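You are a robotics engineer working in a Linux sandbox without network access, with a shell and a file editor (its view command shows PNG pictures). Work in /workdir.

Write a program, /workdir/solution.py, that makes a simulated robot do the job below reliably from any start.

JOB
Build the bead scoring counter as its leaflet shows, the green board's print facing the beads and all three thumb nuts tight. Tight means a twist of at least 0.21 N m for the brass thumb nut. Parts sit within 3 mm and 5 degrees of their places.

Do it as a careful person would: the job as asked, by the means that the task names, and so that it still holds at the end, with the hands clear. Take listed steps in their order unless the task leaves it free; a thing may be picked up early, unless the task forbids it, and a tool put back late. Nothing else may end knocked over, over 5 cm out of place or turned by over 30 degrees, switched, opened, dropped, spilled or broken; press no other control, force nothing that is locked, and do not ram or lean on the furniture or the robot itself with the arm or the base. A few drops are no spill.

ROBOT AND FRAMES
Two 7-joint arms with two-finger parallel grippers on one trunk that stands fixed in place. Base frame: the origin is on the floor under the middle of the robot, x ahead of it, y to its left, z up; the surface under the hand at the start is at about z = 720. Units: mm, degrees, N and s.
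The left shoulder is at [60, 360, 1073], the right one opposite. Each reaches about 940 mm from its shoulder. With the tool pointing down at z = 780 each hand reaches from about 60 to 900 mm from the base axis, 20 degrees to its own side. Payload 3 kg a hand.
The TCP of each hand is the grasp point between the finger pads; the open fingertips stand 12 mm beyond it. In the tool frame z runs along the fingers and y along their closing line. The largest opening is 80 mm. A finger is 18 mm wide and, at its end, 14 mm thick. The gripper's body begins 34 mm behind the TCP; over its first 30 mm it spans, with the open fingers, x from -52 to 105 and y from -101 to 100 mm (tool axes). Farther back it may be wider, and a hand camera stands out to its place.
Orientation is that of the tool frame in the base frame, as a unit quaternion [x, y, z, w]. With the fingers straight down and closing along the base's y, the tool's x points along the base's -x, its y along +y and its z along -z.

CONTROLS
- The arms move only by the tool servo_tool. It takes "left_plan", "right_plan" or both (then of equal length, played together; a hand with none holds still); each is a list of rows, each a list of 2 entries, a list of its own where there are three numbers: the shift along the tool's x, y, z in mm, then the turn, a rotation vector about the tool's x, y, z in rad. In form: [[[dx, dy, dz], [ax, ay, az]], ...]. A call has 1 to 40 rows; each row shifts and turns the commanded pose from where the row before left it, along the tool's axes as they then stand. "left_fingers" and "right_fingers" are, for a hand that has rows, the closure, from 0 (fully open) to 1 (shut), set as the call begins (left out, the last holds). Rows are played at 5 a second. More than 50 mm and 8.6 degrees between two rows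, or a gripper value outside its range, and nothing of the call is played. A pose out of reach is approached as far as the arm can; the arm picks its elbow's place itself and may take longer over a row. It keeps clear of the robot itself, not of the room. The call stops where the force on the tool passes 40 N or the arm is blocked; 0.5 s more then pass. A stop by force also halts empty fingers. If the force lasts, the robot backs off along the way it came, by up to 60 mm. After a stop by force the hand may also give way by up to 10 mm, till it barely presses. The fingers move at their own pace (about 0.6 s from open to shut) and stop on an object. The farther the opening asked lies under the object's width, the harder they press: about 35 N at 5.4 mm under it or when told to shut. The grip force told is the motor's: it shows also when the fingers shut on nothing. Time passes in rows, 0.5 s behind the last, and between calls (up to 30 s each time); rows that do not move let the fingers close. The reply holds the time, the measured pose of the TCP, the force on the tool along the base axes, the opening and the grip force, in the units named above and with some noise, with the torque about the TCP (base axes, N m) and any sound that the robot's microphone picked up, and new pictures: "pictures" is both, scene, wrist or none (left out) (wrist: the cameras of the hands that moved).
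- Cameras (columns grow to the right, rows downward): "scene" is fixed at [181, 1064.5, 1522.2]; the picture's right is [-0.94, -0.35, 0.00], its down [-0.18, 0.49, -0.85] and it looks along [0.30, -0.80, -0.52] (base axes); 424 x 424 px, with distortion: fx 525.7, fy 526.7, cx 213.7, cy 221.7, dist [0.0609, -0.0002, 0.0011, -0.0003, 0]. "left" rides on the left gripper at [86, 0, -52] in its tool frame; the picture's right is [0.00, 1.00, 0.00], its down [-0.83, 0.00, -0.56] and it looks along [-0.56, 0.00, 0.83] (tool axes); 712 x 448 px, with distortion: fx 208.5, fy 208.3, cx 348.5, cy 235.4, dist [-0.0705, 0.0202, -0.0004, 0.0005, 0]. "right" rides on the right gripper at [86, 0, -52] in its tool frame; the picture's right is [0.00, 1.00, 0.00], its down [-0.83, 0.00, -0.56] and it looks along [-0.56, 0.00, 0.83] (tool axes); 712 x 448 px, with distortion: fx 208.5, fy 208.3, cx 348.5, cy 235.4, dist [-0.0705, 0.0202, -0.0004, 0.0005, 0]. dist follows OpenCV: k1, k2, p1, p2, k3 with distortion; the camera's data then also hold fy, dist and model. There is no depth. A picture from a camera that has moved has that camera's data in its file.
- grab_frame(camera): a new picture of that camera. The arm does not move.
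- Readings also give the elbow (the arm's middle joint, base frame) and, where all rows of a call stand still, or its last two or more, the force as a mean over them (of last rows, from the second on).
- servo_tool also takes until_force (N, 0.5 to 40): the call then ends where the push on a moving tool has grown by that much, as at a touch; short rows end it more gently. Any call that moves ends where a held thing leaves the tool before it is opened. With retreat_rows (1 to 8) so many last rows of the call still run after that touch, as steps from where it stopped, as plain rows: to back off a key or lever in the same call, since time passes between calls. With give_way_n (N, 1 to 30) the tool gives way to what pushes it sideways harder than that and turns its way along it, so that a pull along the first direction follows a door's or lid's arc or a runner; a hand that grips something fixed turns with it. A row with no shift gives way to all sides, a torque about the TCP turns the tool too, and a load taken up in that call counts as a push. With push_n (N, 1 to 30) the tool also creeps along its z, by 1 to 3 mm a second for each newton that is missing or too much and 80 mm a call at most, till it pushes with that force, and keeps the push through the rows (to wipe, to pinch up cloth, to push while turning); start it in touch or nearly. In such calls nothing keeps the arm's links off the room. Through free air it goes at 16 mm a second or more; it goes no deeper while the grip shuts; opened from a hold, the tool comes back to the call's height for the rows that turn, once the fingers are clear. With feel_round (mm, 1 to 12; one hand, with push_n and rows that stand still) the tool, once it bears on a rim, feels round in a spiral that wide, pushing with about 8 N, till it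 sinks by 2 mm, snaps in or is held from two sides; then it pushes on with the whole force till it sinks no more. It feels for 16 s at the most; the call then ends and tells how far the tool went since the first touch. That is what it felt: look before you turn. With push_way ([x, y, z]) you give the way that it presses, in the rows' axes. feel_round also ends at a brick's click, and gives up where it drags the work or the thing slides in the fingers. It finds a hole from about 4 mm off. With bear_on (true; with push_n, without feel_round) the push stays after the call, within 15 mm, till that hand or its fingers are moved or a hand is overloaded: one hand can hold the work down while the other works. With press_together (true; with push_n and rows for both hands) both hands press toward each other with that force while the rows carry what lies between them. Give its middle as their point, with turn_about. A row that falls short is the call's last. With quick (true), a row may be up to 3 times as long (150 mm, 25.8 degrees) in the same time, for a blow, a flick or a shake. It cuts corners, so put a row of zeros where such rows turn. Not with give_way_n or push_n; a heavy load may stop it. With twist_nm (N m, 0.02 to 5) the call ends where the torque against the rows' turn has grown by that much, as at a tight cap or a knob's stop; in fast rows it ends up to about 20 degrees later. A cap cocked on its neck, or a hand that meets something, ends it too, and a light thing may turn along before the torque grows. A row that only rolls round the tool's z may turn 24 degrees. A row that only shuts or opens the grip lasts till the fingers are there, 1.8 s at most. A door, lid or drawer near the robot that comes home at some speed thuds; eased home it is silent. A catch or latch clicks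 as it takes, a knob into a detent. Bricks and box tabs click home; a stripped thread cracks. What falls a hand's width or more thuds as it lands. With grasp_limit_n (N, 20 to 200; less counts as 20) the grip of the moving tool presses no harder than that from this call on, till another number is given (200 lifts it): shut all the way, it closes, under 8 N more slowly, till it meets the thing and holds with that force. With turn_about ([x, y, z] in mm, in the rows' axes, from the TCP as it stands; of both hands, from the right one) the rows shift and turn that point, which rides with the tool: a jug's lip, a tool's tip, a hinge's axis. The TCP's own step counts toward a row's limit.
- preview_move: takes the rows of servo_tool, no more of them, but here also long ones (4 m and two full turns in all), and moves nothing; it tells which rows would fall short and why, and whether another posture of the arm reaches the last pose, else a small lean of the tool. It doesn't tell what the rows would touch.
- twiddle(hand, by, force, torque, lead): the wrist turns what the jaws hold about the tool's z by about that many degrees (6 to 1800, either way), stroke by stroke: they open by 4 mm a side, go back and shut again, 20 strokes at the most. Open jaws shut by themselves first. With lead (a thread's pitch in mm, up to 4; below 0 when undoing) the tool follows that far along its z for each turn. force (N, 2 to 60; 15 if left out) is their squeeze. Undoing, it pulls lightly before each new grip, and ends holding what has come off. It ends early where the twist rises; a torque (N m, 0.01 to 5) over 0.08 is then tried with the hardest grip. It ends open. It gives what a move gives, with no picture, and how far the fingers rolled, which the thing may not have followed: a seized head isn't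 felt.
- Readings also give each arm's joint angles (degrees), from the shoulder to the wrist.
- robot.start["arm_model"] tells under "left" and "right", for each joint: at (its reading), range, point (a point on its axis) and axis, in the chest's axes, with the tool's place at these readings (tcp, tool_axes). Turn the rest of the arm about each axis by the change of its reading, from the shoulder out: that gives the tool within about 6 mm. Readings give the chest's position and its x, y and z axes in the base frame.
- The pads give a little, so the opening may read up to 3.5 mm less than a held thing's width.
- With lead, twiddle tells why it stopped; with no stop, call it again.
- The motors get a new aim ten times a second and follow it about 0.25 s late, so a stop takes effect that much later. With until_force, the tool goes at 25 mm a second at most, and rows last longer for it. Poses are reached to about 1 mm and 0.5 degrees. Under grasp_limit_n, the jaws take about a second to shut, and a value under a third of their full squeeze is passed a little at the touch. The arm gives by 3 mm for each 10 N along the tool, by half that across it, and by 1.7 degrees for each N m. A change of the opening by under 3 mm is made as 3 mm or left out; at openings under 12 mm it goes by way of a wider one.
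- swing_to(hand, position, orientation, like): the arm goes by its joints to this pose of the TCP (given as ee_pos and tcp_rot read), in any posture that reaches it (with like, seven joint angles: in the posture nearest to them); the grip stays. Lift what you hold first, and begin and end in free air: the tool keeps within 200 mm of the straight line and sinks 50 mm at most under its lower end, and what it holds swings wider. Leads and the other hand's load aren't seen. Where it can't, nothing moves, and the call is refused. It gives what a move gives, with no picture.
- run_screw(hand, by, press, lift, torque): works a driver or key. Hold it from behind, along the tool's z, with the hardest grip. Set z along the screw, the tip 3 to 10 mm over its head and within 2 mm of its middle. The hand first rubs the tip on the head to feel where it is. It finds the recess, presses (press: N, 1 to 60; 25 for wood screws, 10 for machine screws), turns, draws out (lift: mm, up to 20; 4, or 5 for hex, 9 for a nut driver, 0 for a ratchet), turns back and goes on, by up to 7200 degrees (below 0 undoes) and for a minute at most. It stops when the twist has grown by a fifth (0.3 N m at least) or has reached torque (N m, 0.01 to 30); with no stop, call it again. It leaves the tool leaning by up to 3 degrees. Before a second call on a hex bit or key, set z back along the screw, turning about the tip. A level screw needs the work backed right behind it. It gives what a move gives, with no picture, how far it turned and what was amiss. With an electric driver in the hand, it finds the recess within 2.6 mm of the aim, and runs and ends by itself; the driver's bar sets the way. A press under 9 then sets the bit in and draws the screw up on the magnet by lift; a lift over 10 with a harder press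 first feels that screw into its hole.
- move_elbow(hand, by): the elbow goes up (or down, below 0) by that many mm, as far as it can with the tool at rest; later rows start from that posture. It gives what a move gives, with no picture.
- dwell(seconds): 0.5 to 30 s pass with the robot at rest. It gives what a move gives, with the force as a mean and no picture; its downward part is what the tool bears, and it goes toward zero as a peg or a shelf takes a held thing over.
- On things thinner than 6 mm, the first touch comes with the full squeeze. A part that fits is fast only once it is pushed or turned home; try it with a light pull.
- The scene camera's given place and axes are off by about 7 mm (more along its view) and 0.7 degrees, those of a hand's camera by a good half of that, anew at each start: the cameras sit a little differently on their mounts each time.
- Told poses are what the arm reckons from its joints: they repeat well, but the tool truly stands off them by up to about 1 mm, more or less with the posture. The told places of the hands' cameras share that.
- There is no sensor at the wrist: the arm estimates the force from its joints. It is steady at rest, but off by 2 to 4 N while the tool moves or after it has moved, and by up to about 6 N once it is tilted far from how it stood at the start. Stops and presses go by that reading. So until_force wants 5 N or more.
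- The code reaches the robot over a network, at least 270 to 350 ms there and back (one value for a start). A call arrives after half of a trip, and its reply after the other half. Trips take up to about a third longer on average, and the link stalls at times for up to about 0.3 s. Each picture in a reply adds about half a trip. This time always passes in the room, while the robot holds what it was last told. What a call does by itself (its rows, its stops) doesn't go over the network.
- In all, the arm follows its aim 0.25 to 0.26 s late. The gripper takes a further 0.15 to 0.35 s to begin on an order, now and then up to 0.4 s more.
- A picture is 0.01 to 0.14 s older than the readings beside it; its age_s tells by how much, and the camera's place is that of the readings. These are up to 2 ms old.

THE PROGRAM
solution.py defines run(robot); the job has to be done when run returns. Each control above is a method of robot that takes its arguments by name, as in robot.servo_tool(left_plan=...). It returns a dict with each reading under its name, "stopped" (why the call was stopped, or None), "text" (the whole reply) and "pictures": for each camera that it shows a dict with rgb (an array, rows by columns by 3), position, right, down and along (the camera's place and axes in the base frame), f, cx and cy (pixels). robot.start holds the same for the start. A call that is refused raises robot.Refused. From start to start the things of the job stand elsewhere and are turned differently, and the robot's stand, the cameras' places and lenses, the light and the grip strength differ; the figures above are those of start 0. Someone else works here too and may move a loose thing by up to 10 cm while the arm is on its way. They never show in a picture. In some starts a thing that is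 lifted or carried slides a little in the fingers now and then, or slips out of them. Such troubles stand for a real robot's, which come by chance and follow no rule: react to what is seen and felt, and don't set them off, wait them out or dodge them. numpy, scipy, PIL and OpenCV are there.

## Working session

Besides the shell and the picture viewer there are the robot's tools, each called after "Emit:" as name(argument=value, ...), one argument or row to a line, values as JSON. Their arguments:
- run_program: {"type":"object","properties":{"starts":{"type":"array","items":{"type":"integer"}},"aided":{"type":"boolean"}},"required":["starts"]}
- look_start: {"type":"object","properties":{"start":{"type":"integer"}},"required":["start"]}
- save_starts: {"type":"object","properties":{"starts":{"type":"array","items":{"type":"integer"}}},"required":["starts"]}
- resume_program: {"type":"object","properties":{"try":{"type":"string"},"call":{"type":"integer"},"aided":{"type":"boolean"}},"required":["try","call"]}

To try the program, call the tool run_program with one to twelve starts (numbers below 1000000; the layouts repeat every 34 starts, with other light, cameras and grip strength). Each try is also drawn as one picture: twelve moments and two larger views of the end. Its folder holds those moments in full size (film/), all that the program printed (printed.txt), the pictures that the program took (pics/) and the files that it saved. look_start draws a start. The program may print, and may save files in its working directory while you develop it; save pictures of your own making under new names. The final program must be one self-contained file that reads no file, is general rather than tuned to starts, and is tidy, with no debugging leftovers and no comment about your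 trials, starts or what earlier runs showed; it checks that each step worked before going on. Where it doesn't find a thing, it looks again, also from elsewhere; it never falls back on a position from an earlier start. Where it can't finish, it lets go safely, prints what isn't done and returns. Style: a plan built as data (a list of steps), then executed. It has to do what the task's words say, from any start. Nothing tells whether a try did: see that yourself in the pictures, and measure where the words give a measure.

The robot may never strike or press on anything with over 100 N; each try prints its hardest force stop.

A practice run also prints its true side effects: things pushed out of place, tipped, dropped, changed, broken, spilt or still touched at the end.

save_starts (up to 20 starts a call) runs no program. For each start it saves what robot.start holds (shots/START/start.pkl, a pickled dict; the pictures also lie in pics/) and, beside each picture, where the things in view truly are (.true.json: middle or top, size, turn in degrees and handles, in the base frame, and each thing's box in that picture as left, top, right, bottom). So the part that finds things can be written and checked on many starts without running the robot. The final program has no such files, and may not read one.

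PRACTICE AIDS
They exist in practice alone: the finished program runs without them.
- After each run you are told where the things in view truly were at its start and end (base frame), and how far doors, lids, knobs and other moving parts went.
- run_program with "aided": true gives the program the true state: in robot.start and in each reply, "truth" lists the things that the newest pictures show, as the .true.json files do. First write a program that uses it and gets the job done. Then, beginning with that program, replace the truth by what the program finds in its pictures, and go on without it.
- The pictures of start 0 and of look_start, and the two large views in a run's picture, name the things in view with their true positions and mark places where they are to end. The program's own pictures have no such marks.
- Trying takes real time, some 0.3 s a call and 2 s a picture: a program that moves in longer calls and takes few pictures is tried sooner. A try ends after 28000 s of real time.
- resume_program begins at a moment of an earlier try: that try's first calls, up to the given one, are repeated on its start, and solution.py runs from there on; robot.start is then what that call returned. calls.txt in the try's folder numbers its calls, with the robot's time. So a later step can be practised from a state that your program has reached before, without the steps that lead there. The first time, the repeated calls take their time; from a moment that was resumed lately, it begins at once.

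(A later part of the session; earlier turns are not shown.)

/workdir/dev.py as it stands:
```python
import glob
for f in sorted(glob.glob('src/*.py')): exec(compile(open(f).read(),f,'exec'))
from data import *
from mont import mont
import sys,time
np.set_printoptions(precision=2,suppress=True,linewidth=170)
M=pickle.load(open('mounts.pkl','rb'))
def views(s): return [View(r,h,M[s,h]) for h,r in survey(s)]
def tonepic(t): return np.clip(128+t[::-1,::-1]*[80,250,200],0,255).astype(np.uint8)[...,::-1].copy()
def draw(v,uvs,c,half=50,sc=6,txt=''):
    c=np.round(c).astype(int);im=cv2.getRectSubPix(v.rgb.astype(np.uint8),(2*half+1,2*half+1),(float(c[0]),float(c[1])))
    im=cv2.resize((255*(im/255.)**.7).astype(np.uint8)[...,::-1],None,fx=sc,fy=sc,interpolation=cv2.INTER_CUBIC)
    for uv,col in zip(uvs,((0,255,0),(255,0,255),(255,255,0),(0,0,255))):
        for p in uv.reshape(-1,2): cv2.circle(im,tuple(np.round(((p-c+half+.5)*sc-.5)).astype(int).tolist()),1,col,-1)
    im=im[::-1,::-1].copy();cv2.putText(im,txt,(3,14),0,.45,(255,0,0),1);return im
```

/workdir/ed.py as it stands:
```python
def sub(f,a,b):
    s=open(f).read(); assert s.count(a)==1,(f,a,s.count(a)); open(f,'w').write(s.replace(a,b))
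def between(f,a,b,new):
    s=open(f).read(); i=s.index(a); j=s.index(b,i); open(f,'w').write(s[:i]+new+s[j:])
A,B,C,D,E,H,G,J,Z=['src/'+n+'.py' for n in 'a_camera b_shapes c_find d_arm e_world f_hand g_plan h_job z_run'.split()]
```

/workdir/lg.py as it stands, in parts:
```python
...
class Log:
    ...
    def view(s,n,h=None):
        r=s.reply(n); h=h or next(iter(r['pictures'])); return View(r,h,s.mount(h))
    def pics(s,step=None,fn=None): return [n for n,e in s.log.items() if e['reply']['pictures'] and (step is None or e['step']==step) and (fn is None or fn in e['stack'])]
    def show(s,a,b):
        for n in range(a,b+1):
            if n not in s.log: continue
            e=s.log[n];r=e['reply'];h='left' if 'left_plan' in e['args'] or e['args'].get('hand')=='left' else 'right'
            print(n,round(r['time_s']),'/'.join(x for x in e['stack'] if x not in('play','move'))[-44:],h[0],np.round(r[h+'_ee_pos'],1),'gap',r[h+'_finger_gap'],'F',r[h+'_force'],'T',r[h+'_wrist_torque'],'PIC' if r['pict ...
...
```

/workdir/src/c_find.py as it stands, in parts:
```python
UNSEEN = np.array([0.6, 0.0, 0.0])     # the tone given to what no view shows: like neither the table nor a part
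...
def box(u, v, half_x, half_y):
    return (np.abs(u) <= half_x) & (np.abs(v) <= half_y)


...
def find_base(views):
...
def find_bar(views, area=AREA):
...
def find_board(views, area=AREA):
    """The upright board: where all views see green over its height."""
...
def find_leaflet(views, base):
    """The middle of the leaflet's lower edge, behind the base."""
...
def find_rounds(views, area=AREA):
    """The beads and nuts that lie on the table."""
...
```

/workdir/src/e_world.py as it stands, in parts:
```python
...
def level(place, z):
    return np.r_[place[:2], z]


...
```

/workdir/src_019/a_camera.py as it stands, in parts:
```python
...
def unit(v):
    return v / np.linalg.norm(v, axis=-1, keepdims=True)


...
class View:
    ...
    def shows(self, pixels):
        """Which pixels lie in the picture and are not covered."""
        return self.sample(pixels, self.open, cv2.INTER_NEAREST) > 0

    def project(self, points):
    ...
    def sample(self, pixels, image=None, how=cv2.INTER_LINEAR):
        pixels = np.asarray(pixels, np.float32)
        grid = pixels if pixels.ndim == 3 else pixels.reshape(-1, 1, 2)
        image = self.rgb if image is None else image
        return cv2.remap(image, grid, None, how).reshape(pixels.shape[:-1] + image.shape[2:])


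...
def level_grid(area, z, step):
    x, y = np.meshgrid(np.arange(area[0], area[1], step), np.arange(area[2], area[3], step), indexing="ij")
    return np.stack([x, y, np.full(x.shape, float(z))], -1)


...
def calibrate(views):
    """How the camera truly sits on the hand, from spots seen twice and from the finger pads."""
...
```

Emit:
run_program(
  starts=[0,1,3,4,5,6,7,8,9,16,19,24],
)

```text
start 0: the program did not end by itself; ended at 60 s after 17 calls; force stops 0; side effects: none; picture: runs/020_start0/film.png
truly, at the start (base frame, mm): white score bead middle [602.0, 223.0, 730.0], turned 18.0 degrees; white score bead middle [438.0, 64.0, 730.0], turned -150.0 degrees; white score bead middle [780.0, 88.0, 730.0], turned -118.0 degrees; white score bead middle [750.0, 1.0, 730.0], turned -81.0 degrees; black score bead middle [548.0, 147.0, 730.0], turned -44.0 degrees; yellow score bead middle [571.0, -113.0, 730.0], turned 28.0 degrees; yellow score bead middle [722.0, -75.0, 730.0], turned -163.0 degrees; yellow score bead middle [485.0, 161.0, 730.0], turned -172.0 degrees; yellow score bead middle [668.0, 239.0, 730.0], turned 15.0 degrees; black score bead middle [539.0, -8.0, 730.0], turned 22.0 degrees; red score bead middle [858.0, 298.0, 730.0], turned -164.0 degrees; red score bead middle [777.0, 193.0, 730.0], turned -141.0 degrees; red score bead middle [448.0, -163.0, 730.0], turned -84.0 degrees; red score bead middle [668.0, 162.0, 730.0], turned 43.0 degrees; black score bead middle [785.0, 317.0, 730.0], turned 65.0 degrees; green back board middle [773.0, -231.0, 803.0], turned -89.0 degrees
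truly, at the end (base frame, mm): white score bead middle [602.0, 223.0, 730.0], turned 18.0 degrees; white score bead middle [438.0, 64.0, 730.0], turned -150.0 degrees; white score bead middle [780.0, 88.0, 730.0], turned -118.0 degrees; white score bead middle [750.0, 1.0, 730.0], turned -81.0 degrees; black score bead middle [548.0, 147.0, 730.0], turned -44.0 degrees; yellow score bead middle [571.0, -113.0, 730.0], turned 28.0 degrees; yellow score bead middle [722.0, -75.0, 730.0], turned -163.0 degrees; yellow score bead middle [485.0, 161.0, 730.0], turned -172.0 degrees; yellow score bead middle [668.0, 239.0, 730.0], turned 15.0 degrees; black score bead middle [539.0, -8.0, 730.0], turned 22.0 degrees; red score bead middle [858.0, 298.0, 730.0], turned -164.0 degrees; red score bead middle [777.0, 193.0, 730.0], turned -141.0 degrees; red score bead middle [448.0, -163.0, 730.0], turned -84.0 degrees; red score bead middle [668.0, 162.0, 730.0], turned 43.0 degrees; black score bead middle [785.0, 317.0, 730.0], turned 65.0 degrees; green back board middle [773.0, -231.0, 803.0], turned -89.0 degrees

start 1: the program ran to its end; ended at 1098 s after 403 calls; force stops 0; side effects: none; picture: runs/020_start1/film.png
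truly, at the start (base frame, mm): white score bead middle [764.0, -166.0, 730.0], turned -102.0 degrees; white score bead middle [592.0, 54.0, 730.0], turned -70.0 degrees; white score bead middle [656.0, 124.0, 730.0], turned 88.0 degrees; white score bead middle [796.0, 160.0, 730.0], turned 40.0 degrees; black score bead middle [516.0, -139.0, 730.0], turned -153.0 degrees; yellow score bead middle [701.0, -163.0, 730.0], turned 48.0 degrees; yellow score bead middle [462.0, -383.0, 730.0], turned -43.0 degrees; yellow score bead middle [527.0, 29.0, 730.0], turned 168.0 degrees; yellow score bead middle [687.0, -67.0, 730.0], turned -34.0 degrees; black score bead middle [457.0, -21.0, 730.0], turned -35.0 degrees; red score bead middle [684.0, 1.0, 730.0], turned 82.0 degrees; red score bead middle [380.0, 161.0, 730.0], turned -76.0 degrees; red score bead middle [539.0, -356.0, 730.0], turned 3.0 degrees; red score bead middle [338.0, -15.0, 730.0], turned 88.0 degrees; black score bead middle [764.0, -34.0, 730.0], turned -148.0 degrees; green back board middle [769.0, -367.0, 803.0], turned -79.0 degrees
truly, at the end (base frame, mm): white score bead middle [600.0, -76.0, 750.0], turned -81.0 degrees; white score bead middle [600.0, -77.0, 770.0], turned -68.0 degrees; white score bead middle [600.0, -77.0, 790.0], turned 66.0 degrees; white score bead middle [600.0, -77.0, 810.0], turned 9.0 degrees; black score bead middle [600.0, -201.0, 830.0], turned -112.0 degrees; yellow score bead middle [601.0, -138.0, 790.0], turned 87.0 degrees; yellow score bead middle [600.0, -138.0, 770.0], turned -43.0 degrees; yellow score bead middle [600.0, -139.0, 750.0], turned -152.0 degrees; yellow score bead middle [600.0, -138.0, 810.0], turned -4.0 degrees; black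 score bead middle [600.0, -77.0, 830.0], turned -34.0 degrees; red score bead middle [600.0, -200.0, 810.0], turned -67.0 degrees; red score bead middle [600.0, -201.0, 770.0], turned -76.0 degrees; red score bead middle [600.0, -200.0, 750.0], turned -6.0 degrees; red score bead middle [600.0, -200.0, 790.0], turned 89.0 degrees; black score bead middle [600.0, -139.0, 830.0], turned -138.0 degrees; green back board middle [623.0, -139.0, 804.0], turned -90.0 degrees
The counter is built.
calls 403 t 1098.0 heard []

start 3: the program ran to its end; ended at 1473 s after 513 calls; force stops 0; side effects: none; picture: runs/020_start3/film.png
truly, at the start (base frame, mm): white score bead middle [617.0, 92.0, 730.0], turned 2.0 degrees; white score bead middle [465.0, -179.0, 730.0], turned 6.0 degrees; white score bead middle [683.0, -117.0, 730.0], turned 36.0 degrees; white score bead middle [358.0, -100.0, 730.0], turned -118.0 degrees; black score bead middle [700.0, -37.0, 730.0], turned -128.0 degrees; yellow score bead middle [766.0, -89.0, 730.0], turned -173.0 degrees; yellow score bead middle [333.0, -194.0, 730.0], turned 92.0 degrees; yellow score bead middle [337.0, 135.0, 730.0], turned -126.0 degrees; yellow score bead middle [689.0, 224.0, 730.0], turned 85.0 degrees; black score bead middle [616.0, 160.0, 730.0], turned 178.0 degrees; red score bead middle [799.0, 145.0, 730.0], turned -98.0 degrees; red score bead middle [359.0, 56.0, 730.0], turned -65.0 degrees; red score bead middle [415.0, -289.0, 730.0], turned 175.0 degrees; red score bead middle [703.0, 55.0, 730.0], turned -104.0 degrees; black score bead middle [427.0, 6.0, 730.0], turned -48.0 degrees; green back board middle [772.0, -312.0, 803.0], turned -80.0 degrees
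truly, at the end (base frame, mm): white score bead middle [600.0, -26.0, 790.0], turned 10.0 degrees; white score bead middle [600.0, -26.0, 770.0], turned -15.0 degrees; white score bead middle [600.0, -27.0, 810.0], turned -103.0 degrees; white score bead middle [601.0, -26.0, 750.0], turned -118.0 degrees; black score bead middle [601.0, -150.0, 830.0], turned 43.0 degrees; yellow score bead middle [601.0, -88.0, 810.0], turned -163.0 degrees; yellow score bead middle [601.0, -89.0, 750.0], turned 83.0 degrees; yellow score bead middle [600.0, -88.0, 770.0], turned -126.0 degrees; yellow score bead middle [600.0, -88.0, 790.0], turned 84.0 degrees; black score bead middle [600.0, -26.0, 830.0], turned -177.0 degrees; red score bead middle [601.0, -150.0, 810.0], turned -64.0 degrees; red score bead middle [601.0, -151.0, 750.0], turned -54.0 degrees; red score bead middle [601.0, -150.0, 790.0], turned 176.0 degrees; red score bead middle [601.0, -150.0, 770.0], turned -128.0 degrees; black score bead middle [601.0, -88.0, 830.0], turned -48.0 degrees; green back board middle [624.0, -88.0, 804.0], turned -90.0 degrees
white bead 4 on the left rod: it is not there
white bead 4 on the left rod: it has slipped out of the fingers
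The counter is built.
calls 513 t 1472.5 heard []

start 4: the program did not end by itself; ended at 59 s after 17 calls; force stops 0; side effects: none; picture: runs/020_start4/film.png
truly, at the start (base frame, mm): white score bead middle [703.0, 82.0, 730.0], turned -15.0 degrees; white score bead middle [524.0, 82.0, 730.0], turned 118.0 degrees; white score bead middle [324.0, 181.0, 730.0], turned 80.0 degrees; white score bead middle [626.0, 203.0, 730.0], turned -51.0 degrees; black score bead middle [411.0, 290.0, 730.0], turned -135.0 degrees; yellow score bead middle [408.0, -46.0, 730.0], turned -129.0 degrees; yellow score bead middle [415.0, -135.0, 730.0], turned -124.0 degrees; yellow score bead middle [669.0, 289.0, 730.0], turned 89.0 degrees; yellow score bead middle [706.0, 212.0, 730.0], turned -46.0 degrees; black score bead middle [464.0, 189.0, 730.0], turned 67.0 degrees; red score bead middle [741.0, 290.0, 730.0], turned -80.0 degrees; red score bead middle [449.0, 108.0, 730.0], turned 63.0 degrees; red score bead middle [409.0, 45.0, 730.0], turned -102.0 degrees; red score bead middle [531.0, 171.0, 730.0], turned -155.0 degrees; black score bead middle [771.0, 58.0, 730.0], turned -111.0 degrees; green back board middle [725.0, -216.0, 803.0], turned -83.0 degrees
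truly, at the end (base frame, mm): white score bead middle [703.0, 82.0, 730.0], turned -15.0 degrees; white score bead middle [524.0, 82.0, 730.0], turned 118.0 degrees; white score bead middle [324.0, 181.0, 730.0], turned 80.0 degrees; white score bead middle [626.0, 203.0, 730.0], turned -51.0 degrees; black score bead middle [411.0, 290.0, 730.0], turned -135.0 degrees; yellow score bead middle [408.0, -46.0, 730.0], turned -129.0 degrees; yellow score bead middle [415.0, -135.0, 730.0], turned -124.0 degrees; yellow score bead middle [669.0, 289.0, 730.0], turned 89.0 degrees; yellow score bead middle [706.0, 212.0, 730.0], turned -46.0 degrees; black score bead middle [464.0, 189.0, 730.0], turned 67.0 degrees; red score bead middle [741.0, 290.0, 730.0], turned -80.0 degrees; red score bead middle [449.0, 108.0, 730.0], turned 63.0 degrees; red score bead middle [409.0, 45.0, 730.0], turned -102.0 degrees; red score bead middle [531.0, 171.0, 730.0], turned -155.0 degrees; black score bead middle [771.0, 58.0, 730.0], turned -111.0 degrees; green back board middle [725.0, -216.0, 803.0], turned -83.0 degrees

start 5: the program ran to its end; ended at 1342 s after 476 calls; force stops 1, the hardest at 40 N; side effects: none; picture: runs/020_start5/film.png
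truly, at the start (base frame, mm): white score bead middle [743.0, -80.0, 730.0], turned 146.0 degrees; white score bead middle [455.0, 233.0, 730.0], turned 174.0 degrees; white score bead middle [776.0, 131.0, 730.0], turned 19.0 degrees; white score bead middle [679.0, 72.0, 730.0], turned 96.0 degrees; black score bead middle [471.0, 29.0, 730.0], turned -114.0 degrees; yellow score bead middle [506.0, -155.0, 730.0], turned 1.0 degrees; yellow score bead middle [459.0, -233.0, 730.0], turned 45.0 degrees; yellow score bead middle [680.0, 156.0, 730.0], turned 15.0 degrees; yellow score bead middle [679.0, 9.0, 730.0], turned 52.0 degrees; black score bead middle [406.0, -21.0, 730.0], turned 37.0 degrees; red score bead middle [796.0, 226.0, 730.0], turned 14.0 degrees; red score bead middle [590.0, 97.0, 730.0], turned -50.0 degrees; red score bead middle [421.0, -336.0, 730.0], turned 70.0 degrees; red score bead middle [785.0, -215.0, 730.0], turned 125.0 degrees; black score bead middle [572.0, 228.0, 730.0], turned 119.0 degrees; green back board middle [707.0, -327.0, 803.0], turned -91.0 degrees
truly, at the end (base frame, mm): white score bead middle [600.0, -27.0, 750.0], turned 147.0 degrees; white score bead middle [601.0, -26.0, 790.0], turned 174.0 degrees; white score bead middle [601.0, -27.0, 770.0], turned 120.0 degrees; white score bead middle [601.0, -26.0, 810.0], turned 104.0 degrees; black score bead middle [600.0, -150.0, 830.0], turned -96.0 degrees; yellow score bead middle [600.0, -88.0, 750.0], turned 9.0 degrees; yellow score bead middle [601.0, -89.0, 790.0], turned 45.0 degrees; yellow score bead middle [601.0, -88.0, 770.0], turned 15.0 degrees; yellow score bead middle [601.0, -88.0, 810.0], turned 81.0 degrees; black score bead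 middle [600.0, -26.0, 830.0], turned 37.0 degrees; red score bead middle [600.0, -150.0, 790.0], turned 15.0 degrees; red score bead middle [600.0, -150.0, 770.0], turned -49.0 degrees; red score bead middle [599.0, -150.0, 750.0], turned 60.0 degrees; red score bead middle [600.0, -150.0, 810.0], turned 84.0 degrees; black score bead middle [601.0, -88.0, 830.0], turned 119.0 degrees; green back board middle [621.0, -88.0, 804.0], turned -90.0 degrees
white bead 2 on the left rod: it is not there
bar on the rods: stopped in row 1 (right hand): the force on the tool passed its limit at 40 N (the readings are from after the stop); the commanded pose is now the measured one
The counter is built.
calls 476 t 1342.3 heard []

start 6: the program ran to its end; ended at 1413 s after 506 calls; force stops 0; side effects: none; picture: runs/020_start6/film.png
truly, at the start (base frame, mm): white score bead middle [589.0, 195.0, 730.0], turned 112.0 degrees; white score bead middle [376.0, -20.0, 730.0], turned 27.0 degrees; white score bead middle [686.0, 28.0, 730.0], turned -86.0 degrees; white score bead middle [529.0, 63.0, 730.0], turned 156.0 degrees; black score bead middle [657.0, 154.0, 730.0], turned -80.0 degrees; yellow score bead middle [515.0, -336.0, 730.0], turned 132.0 degrees; yellow score bead middle [527.0, -269.0, 730.0], turned -117.0 degrees; yellow score bead middle [668.0, -32.0, 730.0], turned 88.0 degrees; yellow score bead middle [709.0, 214.0, 730.0], turned 70.0 degrees; black score bead middle [451.0, -56.0, 730.0], turned -142.0 degrees; red score bead middle [782.0, 92.0, 730.0], turned -39.0 degrees; red score bead middle [415.0, 173.0, 730.0], turned 78.0 degrees; red score bead middle [535.0, -195.0, 730.0], turned 24.0 degrees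; red score bead middle [760.0, 16.0, 730.0], turned -169.0 degrees; black score bead middle [517.0, 151.0, 730.0], turned -108.0 degrees; green back board middle [730.0, -270.0, 803.0], turned -83.0 degrees
truly, at the end (base frame, mm): white score bead middle [601.0, 25.0, 750.0], turned 121.0 degrees; white score bead middle [600.0, 25.0, 770.0], turned 21.0 degrees; white score bead middle [600.0, 25.0, 810.0], turned -106.0 degrees; white score bead middle [600.0, 25.0, 790.0], turned 156.0 degrees; black score bead middle [601.0, -100.0, 830.0], turned -90.0 degrees; yellow score bead middle [600.0, -38.0, 790.0], turned -117.0 degrees; yellow score bead middle [600.0, -38.0, 770.0], turned -117.0 degrees; yellow score bead middle [600.0, -38.0, 810.0], turned -92.0 degrees; yellow score bead middle [600.0, -38.0, 750.0], turned 71.0 degrees; black score bead middle [600.0, 25.0, 830.0], turned -143.0 degrees; red score bead middle [600.0, -100.0, 810.0], turned -78.0 degrees; red score bead middle [600.0, -99.0, 770.0], turned 77.0 degrees; red score bead middle [601.0, -100.0, 750.0], turned 46.0 degrees; red score bead middle [601.0, -99.0, 790.0], turned 131.0 degrees; black score bead middle [600.0, -38.0, 830.0], turned -105.0 degrees; green back board middle [621.0, -37.0, 804.0], turned -90.0 degrees
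red bead 4 on the right rod: it is not there
The counter is built.
calls 506 t 1412.4 heard []

start 7: the program ran to its end; ended at 1347 s after 458 calls; force stops 0; side effects: none; picture: runs/020_start7/film.png
truly, at the start (base frame, mm): white score bead middle [505.0, 0.0, 730.0], turned -124.0 degrees; white score bead middle [615.0, -5.0, 730.0], turned 96.0 degrees; white score bead middle [490.0, 226.0, 730.0], turned 165.0 degrees; white score bead middle [722.0, 169.0, 730.0], turned 114.0 degrees; black score bead middle [761.0, 306.0, 730.0], turned -173.0 degrees; yellow score bead middle [849.0, -51.0, 730.0], turned -104.0 degrees; yellow score bead middle [543.0, -263.0, 730.0], turned 16.0 degrees; yellow score bead middle [553.0, 195.0, 730.0], turned 64.0 degrees; yellow score bead middle [781.0, 118.0, 730.0], turned 81.0 degrees; black score bead middle [577.0, 104.0, 730.0], turned 138.0 degrees; red score bead middle [416.0, 175.0, 730.0], turned 3.0 degrees; red score bead middle [598.0, 286.0, 730.0], turned -122.0 degrees; red score bead middle [606.0, -166.0, 730.0], turned -172.0 degrees; red score bead middle [833.0, 248.0, 730.0], turned -58.0 degrees; black score bead middle [712.0, 228.0, 730.0], turned 5.0 degrees; green back board middle [864.0, -215.0, 803.0], turned -75.0 degrees
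truly, at the end (base frame, mm): white score bead middle [701.0, 74.0, 790.0], turned -124.0 degrees; white score bead middle [701.0, 74.0, 750.0], turned 125.0 degrees; white score bead middle [701.0, 74.0, 810.0], turned 175.0 degrees; white score bead middle [700.0, 73.0, 770.0], turned -147.0 degrees; black score bead middle [701.0, 74.0, 830.0], turned -174.0 degrees; yellow score bead middle [701.0, 12.0, 790.0], turned 95.0 degrees; yellow score bead middle [701.0, 12.0, 770.0], turned 16.0 degrees; yellow score bead middle [699.0, 12.0, 750.0], turned 63.0 degrees; yellow score bead middle [701.0, 11.0, 810.0], turned -156.0 degrees; black score bead middle [699.0, -50.0, 830.0], turned 136.0 degrees; red score bead middle [699.0, -51.0, 810.0], turned 2.0 degrees; red score bead middle [700.0, -50.0, 750.0], turned -122.0 degrees; red score bead middle [699.0, -51.0, 790.0], turned -174.0 degrees; red score bead middle [699.0, -51.0, 770.0], turned 31.0 degrees; black score bead middle [701.0, 11.0, 830.0], turned 4.0 degrees; green back board middle [723.0, 12.0, 804.0], turned -91.0 degrees
yellow bead 2 on the middle rod: it is not there
board in the groove: the arm fell short
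The counter is built.
calls 458 t 1346.4 heard []

start 8: the program ran to its end; ended at 1273 s after 444 calls; force stops 0; side effects: none; picture: runs/020_start8/film.png
truly, at the start (base frame, mm): white score bead middle [742.0, 296.0, 730.0], turned -12.0 degrees; white score bead middle [589.0, 179.0, 730.0], turned 170.0 degrees; white score bead middle [774.0, 207.0, 730.0], turned -106.0 degrees; white score bead middle [677.0, 207.0, 730.0], turned 21.0 degrees; black score bead middle [679.0, 117.0, 730.0], turned 69.0 degrees; yellow score bead middle [497.0, 77.0, 730.0], turned -87.0 degrees; yellow score bead middle [298.0, -164.0, 730.0], turned 24.0 degrees; yellow score bead middle [517.0, 8.0, 730.0], turned 137.0 degrees; yellow score bead middle [834.0, 289.0, 730.0], turned 106.0 degrees; black score bead middle [470.0, 186.0, 730.0], turned -156.0 degrees; red score bead middle [403.0, 309.0, 730.0], turned -86.0 degrees; red score bead middle [605.0, 294.0, 730.0], turned 44.0 degrees; red score bead middle [766.0, 132.0, 730.0], turned -110.0 degrees; red score bead middle [587.0, -130.0, 730.0], turned 58.0 degrees; black score bead middle [678.0, 300.0, 730.0], turned 50.0 degrees; green back board middle [738.0, -217.0, 803.0], turned -81.0 degrees
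truly, at the end (base frame, mm): white score bead middle [600.0, 73.0, 810.0], turned -12.0 degrees; white score bead middle [600.0, 74.0, 750.0], turned 169.0 degrees; white score bead middle [600.0, 73.0, 790.0], turned -99.0 degrees; white score bead middle [600.0, 73.0, 770.0], turned -4.0 degrees; black score bead middle [600.0, -51.0, 830.0], turned -82.0 degrees; yellow score bead middle [600.0, 11.0, 750.0], turned -28.0 degrees; yellow score bead middle [600.0, 11.0, 770.0], turned 35.0 degrees; yellow score bead middle [599.0, 11.0, 810.0], turned 178.0 degrees; yellow score bead middle [600.0, 12.0, 790.0], turned 164.0 degrees; black score bead middle [600.0, 73.0, 830.0], turned -156.0 degrees; red score bead middle [600.0, -51.0, 790.0], turned -87.0 degrees; red score bead middle [599.0, -51.0, 770.0], turned 44.0 degrees; red score bead middle [600.0, -50.0, 750.0], turned -130.0 degrees; red score bead middle [600.0, -51.0, 810.0], turned 18.0 degrees; black score bead middle [600.0, 11.0, 830.0], turned 50.0 degrees; green back board middle [621.0, 11.0, 804.0], turned -90.0 degrees
The counter is built.
calls 444 t 1272.6 heard []

start 9: the program did not end by itself; ended at 60 s after 17 calls; force stops 0; side effects: none; picture: runs/020_start9/film.png
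truly, at the start (base frame, mm): white score bead middle [841.0, -101.0, 730.0], turned 1.0 degrees; white score bead middle [575.0, -115.0, 730.0], turned 134.0 degrees; white score bead middle [686.0, 206.0, 730.0], turned 152.0 degrees; white score bead middle [419.0, 18.0, 730.0], turned 19.0 degrees; black score bead middle [635.0, 64.0, 730.0], turned -179.0 degrees; yellow score bead middle [569.0, 133.0, 730.0], turned -13.0 degrees; yellow score bead middle [468.0, -365.0, 730.0], turned -41.0 degrees; yellow score bead middle [506.0, -55.0, 730.0], turned 177.0 degrees; yellow score bead middle [799.0, 45.0, 730.0], turned -32.0 degrees; black score bead middle [716.0, 75.0, 730.0], turned -9.0 degrees; red score bead middle [518.0, 29.0, 730.0], turned 178.0 degrees; red score bead middle [618.0, 194.0, 730.0], turned -62.0 degrees; red score bead middle [769.0, -187.0, 730.0], turned -144.0 degrees; red score bead middle [471.0, 184.0, 730.0], turned 21.0 degrees; black score bead middle [578.0, -198.0, 730.0], turned -84.0 degrees; green back board middle [786.0, -333.0, 803.0], turned -93.0 degrees
truly, at the end (base frame, mm): white score bead middle [841.0, -101.0, 730.0], turned 1.0 degrees; white score bead middle [575.0, -115.0, 730.0], turned 134.0 degrees; white score bead middle [686.0, 206.0, 730.0], turned 152.0 degrees; white score bead middle [419.0, 18.0, 730.0], turned 19.0 degrees; black score bead middle [635.0, 64.0, 730.0], turned -179.0 degrees; yellow score bead middle [569.0, 133.0, 730.0], turned -13.0 degrees; yellow score bead middle [468.0, -365.0, 730.0], turned -41.0 degrees; yellow score bead middle [506.0, -55.0, 730.0], turned 177.0 degrees; yellow score bead middle [799.0, 45.0, 730.0], turned -32.0 degrees; black score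 bead middle [716.0, 75.0, 730.0], turned -9.0 degrees; red score bead middle [518.0, 29.0, 730.0], turned 178.0 degrees; red score bead middle [618.0, 194.0, 730.0], turned -62.0 degrees; red score bead middle [769.0, -187.0, 730.0], turned -144.0 degrees; red score bead middle [471.0, 184.0, 730.0], turned 21.0 degrees; black score bead middle [578.0, -198.0, 730.0], turned -84.0 degrees; green back board middle [786.0, -333.0, 803.0], turned -93.0 degrees

start 16: the program ran to its end; ended at 939 s after 312 calls; force stops 0; side effects: none; picture: runs/020_start16/film.png
truly, at the start (base frame, mm): white score bead middle [782.0, -109.0, 730.0], turned -81.0 degrees; white score bead middle [472.0, 209.0, 730.0], turned -77.0 degrees; white score bead middle [861.0, 43.0, 730.0], turned -176.0 degrees; white score bead middle [779.0, 72.0, 730.0], turned -36.0 degrees; black score bead middle [530.0, -8.0, 730.0], turned 150.0 degrees; yellow score bead middle [541.0, -297.0, 730.0], turned -12.0 degrees; yellow score bead middle [513.0, -175.0, 730.0], turned 147.0 degrees; yellow score bead middle [863.0, -42.0, 730.0], turned 28.0 degrees; yellow score bead middle [580.0, -74.0, 730.0], turned -64.0 degrees; black score bead middle [715.0, 110.0, 730.0], turned 71.0 degrees; red score bead middle [683.0, 186.0, 730.0], turned 56.0 degrees; red score bead middle [615.0, 263.0, 730.0], turned 107.0 degrees; red score bead middle [634.0, -193.0, 730.0], turned 173.0 degrees; red score bead middle [599.0, 51.0, 730.0], turned -3.0 degrees; black score bead middle [611.0, 162.0, 730.0], turned -5.0 degrees; green back board middle [846.0, -251.0, 803.0], turned -103.0 degrees
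truly, at the end (base frame, mm): white score bead middle [699.0, 25.0, 770.0], turned -80.0 degrees; white score bead middle [699.0, 24.0, 750.0], turned -77.0 degrees; white score bead middle [700.0, 24.0, 810.0], turned -175.0 degrees; white score bead middle [699.0, 25.0, 790.0], turned -165.0 degrees; black score bead middle [699.0, -37.0, 830.0], turned 151.0 degrees; yellow score bead middle [699.0, -38.0, 810.0], turned -25.0 degrees; yellow score bead middle [699.0, -37.0, 770.0], turned 147.0 degrees; yellow score bead middle [699.0, -37.0, 790.0], turned -94.0 degrees; yellow score bead middle [699.0, -38.0, 750.0], turned -64.0 degrees; black score bead middle [700.0, -99.0, 830.0], turned -157.0 degrees; red score bead middle [699.0, -100.0, 810.0], turned 56.0 degrees; red score bead middle [699.0, -100.0, 790.0], turned 96.0 degrees; red score bead middle [699.0, -100.0, 750.0], turned -136.0 degrees; red score bead middle [700.0, -100.0, 770.0], turned 10.0 degrees; black score bead middle [699.0, 24.0, 830.0], turned -5.0 degrees; green back board middle [720.0, -37.0, 804.0], turned -90.0 degrees
board in the groove: the arm fell short
board in the groove: the arm fell short
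board in the groove: the board is not to be seen
Not done: board in the groove; bar on the rods; nut tight on the left rod; nut tight on the middle rod; nut tight on the right rod; board upright; check the counter
calls 312 t 938.6 heard []

start 19: the program ran to its end; ended at 1407 s after 475 calls; force stops 0; side effects: none; picture: runs/020_start19/film.png
truly, at the start (base frame, mm): white score bead middle [519.0, -123.0, 730.0], turned 77.0 degrees; white score bead middle [542.0, 73.0, 730.0], turned 19.0 degrees; white score bead middle [723.0, 46.0, 730.0], turned 38.0 degrees; white score bead middle [448.0, 40.0, 730.0], turned 37.0 degrees; black score bead middle [539.0, 151.0, 730.0], turned 171.0 degrees; yellow score bead middle [341.0, -292.0, 730.0], turned 8.0 degrees; yellow score bead middle [835.0, -102.0, 730.0], turned -48.0 degrees; yellow score bead middle [864.0, 86.0, 730.0], turned -63.0 degrees; yellow score bead middle [585.0, -1.0, 730.0], turned 51.0 degrees; black score bead middle [427.0, -110.0, 730.0], turned -154.0 degrees; red score bead middle [735.0, -30.0, 730.0], turned 117.0 degrees; red score bead middle [663.0, 148.0, 730.0], turned -57.0 degrees; red score bead middle [544.0, -241.0, 730.0], turned -175.0 degrees; red score bead middle [811.0, -33.0, 730.0], turned -6.0 degrees; black score bead middle [509.0, -43.0, 730.0], turned 167.0 degrees; green back board middle [796.0, -355.0, 803.0], turned -73.0 degrees
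truly, at the end (base frame, mm): white score bead middle [650.0, -75.0, 770.0], turned 93.0 degrees; white score bead middle [650.0, -75.0, 790.0], turned 19.0 degrees; white score bead middle [651.0, -75.0, 750.0], turned 39.0 degrees; white score bead middle [650.0, -75.0, 810.0], turned 13.0 degrees; black score bead middle [650.0, -138.0, 830.0], turned 170.0 degrees; yellow score bead middle [650.0, -138.0, 790.0], turned 8.0 degrees; yellow score bead middle [650.0, -138.0, 770.0], turned -2.0 degrees; yellow score bead middle [649.0, -138.0, 810.0], turned -64.0 degrees; yellow score bead middle [650.0, -138.0, 750.0], turned 101.0 degrees; black score bead middle [650.0, -75.0, 830.0], turned -153.0 degrees; red score bead middle [649.0, -199.0, 810.0], turned 97.0 degrees; red score bead middle [649.0, -199.0, 770.0], turned -50.0 degrees; red score bead middle [649.0, -199.0, 750.0], turned 174.0 degrees; red score bead middle [649.0, -199.0, 790.0], turned 174.0 degrees; black score bead middle [649.0, -199.0, 830.0], turned -179.0 degrees; green back board middle [677.0, -137.0, 804.0], turned -90.0 degrees
nut tight on the middle rod: it is not there
The counter is built.
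calls 475 t 1406.7 heard []

start 24: the program did not end by itself; ended at 61 s after 17 calls; force stops 0; side effects: none; picture: runs/020_start24/film.png
truly, at the start (base frame, mm): white score bead middle [666.0, 292.0, 730.0], turned 3.0 degrees; white score bead middle [727.0, 250.0, 730.0], turned 179.0 degrees; white score bead middle [452.0, 82.0, 730.0], turned 5.0 degrees; white score bead middle [766.0, -27.0, 730.0], turned 15.0 degrees; black score bead middle [506.0, -114.0, 730.0], turned -54.0 degrees; yellow score bead middle [728.0, -113.0, 730.0], turned -147.0 degrees; yellow score bead middle [482.0, -362.0, 730.0], turned -126.0 degrees; yellow score bead middle [739.0, 56.0, 730.0], turned 48.0 degrees; yellow score bead middle [899.0, 213.0, 730.0], turned -59.0 degrees; black score bead middle [610.0, 152.0, 730.0], turned 133.0 degrees; red score bead middle [814.0, 140.0, 730.0], turned -112.0 degrees; red score bead middle [544.0, 183.0, 730.0], turned -126.0 degrees; red score bead middle [519.0, -261.0, 730.0], turned 178.0 degrees; red score bead middle [821.0, -101.0, 730.0], turned -4.0 degrees; black score bead middle [499.0, -44.0, 730.0], turned -74.0 degrees; green back board middle [826.0, -281.0, 803.0], turned -85.0 degrees
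truly, at the end (base frame, mm): white score bead middle [666.0, 292.0, 730.0], turned 3.0 degrees; white score bead middle [727.0, 250.0, 730.0], turned 179.0 degrees; white score bead middle [452.0, 82.0, 730.0], turned 5.0 degrees; white score bead middle [766.0, -27.0, 730.0], turned 15.0 degrees; black score bead middle [506.0, -114.0, 730.0], turned -54.0 degrees; yellow score bead middle [728.0, -113.0, 730.0], turned -147.0 degrees; yellow score bead middle [482.0, -362.0, 730.0], turned -126.0 degrees; yellow score bead middle [739.0, 56.0, 730.0], turned 48.0 degrees; yellow score bead middle [899.0, 213.0, 730.0], turned -59.0 degrees; black score bead middle [610.0, 152.0, 730.0], turned 133.0 degrees; red score bead middle [814.0, 140.0, 730.0], turned -112.0 degrees; red score bead middle [544.0, 183.0, 730.0], turned -126.0 degrees; red score bead middle [519.0, -261.0, 730.0], turned 178.0 degrees; red score bead middle [821.0, -101.0, 730.0], turned -4.0 degrees; black score bead middle [499.0, -44.0, 730.0], turned -74.0 degrees; green back board middle [826.0, -281.0, 803.0], turned -85.0 degrees
```

```bash
cd /workdir && cat > t30.py <<'E'
from lg import *
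import resource,tracemalloc
L=Log('020_start1');vs=[L.view(n) for n in L.pics(0)];print(len(vs),resource.getrusage(0).ru_maxrss//1024)
def T(name,f):
    tracemalloc.start();t=time.process_time();r=f();print(name,'%.1fs'%(time.process_time()-t),tracemalloc.get_traced_memory()[1]>>20,'MB; rss',resource.getrusage(0).ru_maxrss//1024);tracemalloc.stop();return r
T('cal',lambda:calibrate(vs[:7]))
b=T('base',lambda:find_base(vs));T('board',lambda:find_board(vs));T('bar',lambda:find_bar(vs));T('leaf',lambda:find_leaflet(vs,b))
r=T('rounds',lambda:find_rounds(vs));print(len(r))
E
python t30.py
```

```text
14 252
cal 1.7s 66 MB; rss 366
base 0.8s 108 MB; rss 390
board 1.3s 73 MB; rss 390
bar 1.8s 108 MB; rss 392
leaf 0.2s 22 MB; rss 392
rounds 20.6s 434 MB; rss 769
18
```

```bash
cd /workdir && python - <<'E'
from ed import *
between(C,'def mosaic(','def box(','''def median_tone(views, grid):
    layers = []
    for view in views:
        pixels = view.project(grid)
        layer = view.sample(pixels, view.tone)
        layer[~view.shows(pixels) | (unit(grid - view.place)[..., 2] > -0.5)] = np.inf
        layers.append(layer)
    layers = np.sort(layers, 0)
    count = np.isfinite(layers).sum(0, keepdims=True)
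    middle = sum(np.take_along_axis(layers, np.maximum(k, 0), 0)[0] for k in ((count - 1) // 2, count // 2)) / 2
    return np.where(count[0] > 0, middle, UNSEEN).astype(np.float32)


def mosaic(views, area, z, step=1.0):
    """The level z from above in table tones: the median of what the views show, and the points of that level."""
    grid = level_grid(area, z, step)
    return np.concatenate([median_tone(views, grid[row:row + 40]) for row in range(0, len(grid), 40)]), grid


''')
E
python t30.py; cat > t31.py <<'E'
from lg import *
# show the calls round each recover
for s in sys.argv[2:]:
    L=Log(f'{sys.argv[1]}_start{s}');print('== start',s)
    for n,e in L.log.items():
        if e['stack'][0] in('recover','give_up') and L.log[n-1]['stack'][0] not in('recover','give_up'):
            print('-- step',e['step']);L.show(n-4,n+1)
E
python t31.py 020 3 5 7 16
```

```text
14 252
cal 1.7s 66 MB; rss 367
base 0.8s 17 MB; rss 367
board 1.2s 47 MB; rss 367
bar 1.8s 17 MB; rss 367
leaf 0.2s 7 MB; rss 367
rounds 19.8s 89 MB; rss 367
18
== start 3
-- step 5
63 209 thread_bead/release r [600.  -25.1 888. ] gap 43.9 F [-0.9, 0.3, 0.3] T [-0.17, -0.08, -0.02]  
64 212 thread_bead/shows_bead/view r [510.5 -25.9 985.5] gap 43.9 F [0.2, 0.4, 1.0] T [-0.09, -0.03, 0.11] PIC 
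65 220 thread_bead/fetch/pick/view r [ 683.8 -116.8  985.3] gap 49.9 F [0.3, 1.0, 0.8] T [-0.28, -0.16, 0.16] PIC 
66 223 thread_bead/fetch/pick/view r [ 684.  -116.8  791.2] gap 49.9 F [0.8, 2.5, 1.0] T [-0.33, 0.0, 0.19] PIC 
67 225 recover/withdraw r [ 684.  -116.8  791.3] gap 49.9 F [0.8, 2.5, 1.0] T [-0.34, -0.01, 0.18]  
68 226 recover/withdraw r [ 684.  -116.7  791.3] gap 49.9 F [0.8, 2.6, 0.9] T [-0.34, 0.0, 0.19]  
-- step 5
94 316 thread_bead/fetch/pick/view r [ 682.6 -196.9  790.6] gap 49.9 F [0.4, 0.3, 1.5] T [-0.15, 0.04, 0.0] PIC 
95 320 thread_bead/fetch/pick/descend r [ 682.3 -196.9  735.9] gap 49.9 F [0.8, 0.2, 0.8] T [-0.08, 0.06, 0.08]  
96 322 thread_bead/fetch/pick/grip r [ 682.2 -196.9  736. ] gap 34.6 F [0.8, 0.3, 0.7] T [-0.1, 0.05, 0.07]  
97 324 thread_bead/put_over_tips r [ 681.6 -197.5  864.4] gap 0.0 F [1.8, 0.9, -0.1] T [-0.12, 0.07, -0.06]  stopped in row 4 (right hand): the held thing left
98 325 recover/withdraw r [ 681.9 -197.3  864.3] gap 0.0 F [1.3, 0.0, -0.1] T [-0.09, 0.02, -0.1]  
99 326 recover/withdraw r [ 681.9 -197.3  864.3] gap 26.0 F [1.4, 0.1, 0.0] T [-0.09, 0.04, -0.11]  
== start 5
-- step 3
34 131 thread_bead/release r [598.  -26.3 889.1] gap 44.1 F [-0.6, 0.9, 0.6] T [0.01, 0.04, -0.14]  
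35 134 thread_bead/shows_bead/view r [509.8 -25.8 985.2] gap 44.1 F [1.6, 0.2, -0.3] T [-0.06, 0.17, -0.12] PIC 
36 138 thread_bead/fetch/pick/view r [678.9  71.7 984.6] gap 50.2 F [0.2, 0.1, 0.6] T [0.04, 0.01, -0.2] PIC 
37 142 thread_bead/fetch/pick/view r [679.4  71.6 790.6] gap 50.2 F [0.3, 0.0, 0.8] T [-0.02, 0.03, -0.3] PIC 
38 143 recover/withdraw r [679.3  71.7 790.7] gap 50.2 F [0.2, 0.0, 0.9] T [-0.02, 0.02, -0.29]  
39 144 recover/withdraw r [679.3  71.7 790.7] gap 50.2 F [0.2, 0.0, 0.9] T [-0.03, 0.02, -0.3]  
-- step 19
281 826 place_bar/take_bar/view r [ 622.8 -321.8  984. ] gap 74.5 F [-0.2, 0.8, 0.5] T [0.08, -0.07, -0.16] PIC 
282 829 place_bar/take_bar/view r [ 622.5 -321.3  803.7] gap 74.5 F [-0.2, 0.3, 0.6] T [0.0, -0.05, -0.06] PIC 
283 833 place_bar/take_bar/descend r [ 622.7 -321.8  734.2] gap 74.5 F [0.1, -0.4, 0.6] T [0.12, 0.03, 0.0]  
284 834 place_bar/take_bar/grip r [ 622.6 -321.8  734.3] gap 57.8 F [0.1, 0.1, 0.3] T [-0.05, -0.03, -0.15]  stopped in row 1 (right hand): the force on the to
285 835 recover/withdraw r [ 621.8 -322.1  734.6] gap 58.1 F [-0.6, 0.0, 0.4] T [-0.06, -0.04, -0.1]  
286 836 recover/withdraw r [ 621.8 -322.1  734.6] gap 58.1 F [-0.6, 0.0, 0.4] T [-0.06, -0.05, -0.1]  
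== start 7
-- step 7
103 365 thread_bead/release l [699.1  12.  888.6] gap 44.0 F [1.9, -1.7, -1.3] T [0.11, -0.03, 0.03]  
104 368 thread_bead/shows_bead/view l [608.9  10.9 985.6] gap 44.0 F [1.9, -1.0, -2.1] T [0.2, 0.13, 0.02] PIC 
105 373 thread_bead/fetch/pick/view l [539.2 -99.7 986. ] gap 50.2 F [0.7, 0.5, -1.2] T [-0.07, 0.01, 0.11] PIC 
106 376 thread_bead/fetch/pick/view l [539.7 -99.9 789.6] gap 50.2 F [0.2, -1.5, -2.4] T [0.09, -0.19, 0.09] PIC 
107 378 recover/withdraw l [539.6 -99.8 789.7] gap 50.2 F [0.1, -1.6, -2.3] T [0.08, -0.2, 0.09]  
108 379 recover/withdraw l [539.6 -99.8 789.7] gap 50.2 F [0.2, -1.6, -2.4] T [0.08, -0.19, 0.1]  
-- step 18
240 778 place_board/take_board/use/park l [ 380.7  518.6 1020. ] gap 44.0 F [1.1, 0.0, -1.5] T [-0.1, 0.0, -0.05]  
241 781 place_board/take_board/use/park/lift_elbow l [ 380.2  519.8 1020.3] gap 44.0 F [-0.6, -1.5, -2.3] T [0.1, -0.16, -0.04]  
242 785 place_board/take_board/view r [ 715.6 -259.9  985.1] gap 80.0 F [0.2, -1.6, 0.6] T [0.3, 0.15, 0.06] PIC 
243 790 place_board/take_board r [ 858.4 -247.3  984. ] gap 26.4 F [0.3, -0.7, -0.2] T [0.22, -0.01, 0.0]  
244 791 recover/withdraw r [ 858.3 -247.2  984.8] gap 26.4 F [0.0, -1.0, 0.0] T [0.26, -0.1, -0.02]  
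245 792 recover/withdraw r [ 858.3 -247.2  984.7] gap 26.4 F [0.2, -1.0, 0.0] T [0.28, -0.07, -0.02]  
== start 16
-- step 18
267 832 place_board/seat_board/ease_in r [722.2 -70.  896.3] gap 3.5 F [1.4, 2.1, 1.6] T [-0.11, -0.02, -0.04]  
268 835 place_board/seat_board/ease_in r [718.3 -68.5 886. ] gap 3.5 F [-0.6, -1.8, 8.2] T [-0.16, 0.13, 0.02]  
269 837 place_board/view l [497.1 102.2 934.7] gap 80.1 F [-0.3, -1.8, 0.5] T [0.22, 0.13, 0.21] PIC 
270 839 place_board/release r [718.1 -68.4 886. ] gap 20.3 F [-0.2, 1.0, -0.3] T [-0.1, 0.03, 0.01]  
271 840 recover/withdraw r [718.1 -68.4 886. ] gap 20.3 F [-0.2, 1.0, -0.7] T [-0.11, 0.03, 0.01]  
272 842 recover/withdraw r [718.1 -68.4 886. ] gap 26.2 F [-0.2, 1.2, -0.5] T [-0.12, 0.03, 0.02]  
-- step 18
298 910 place_board/take_board/look_round/view l [689.1  99.5 989.6] gap 80.1 F [-1.9, -0.9, 1.4] T [0.07, -0.19, 0.08] PIC 
299 914 place_board/take_board/look_round/view l [688.9  99.2 990. ] gap 80.1 F [0.2, -1.4, 1.1] T [0.2, 0.01, 0.13] PIC 
300 918 place_board/take_board/look_round/view l [598.5  -0.4 984.7] gap 80.1 F [-1.3, -1.3, -0.8] T [0.11, 0.01, 0.2] PIC 
301 921 place_board/take_board/look_round/view l [ 538.6   30.  1000.3] gap 80.1 F [-0.2, -1.7, 0.1] T [0.17, -0.04, 0.03] PIC 
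302 924 give_up/withdraw l [ 538.7   30.  1000.2] gap 80.1 F [-0.1, -1.7, 0.2] T [0.18, -0.02, 0.04]  
303 925 give_up/withdraw l [ 538.7   30.  1000.2] gap 80.1 F [-0.1, -1.7, 0.1] T [0.16, -0.02, 0.03]  
```

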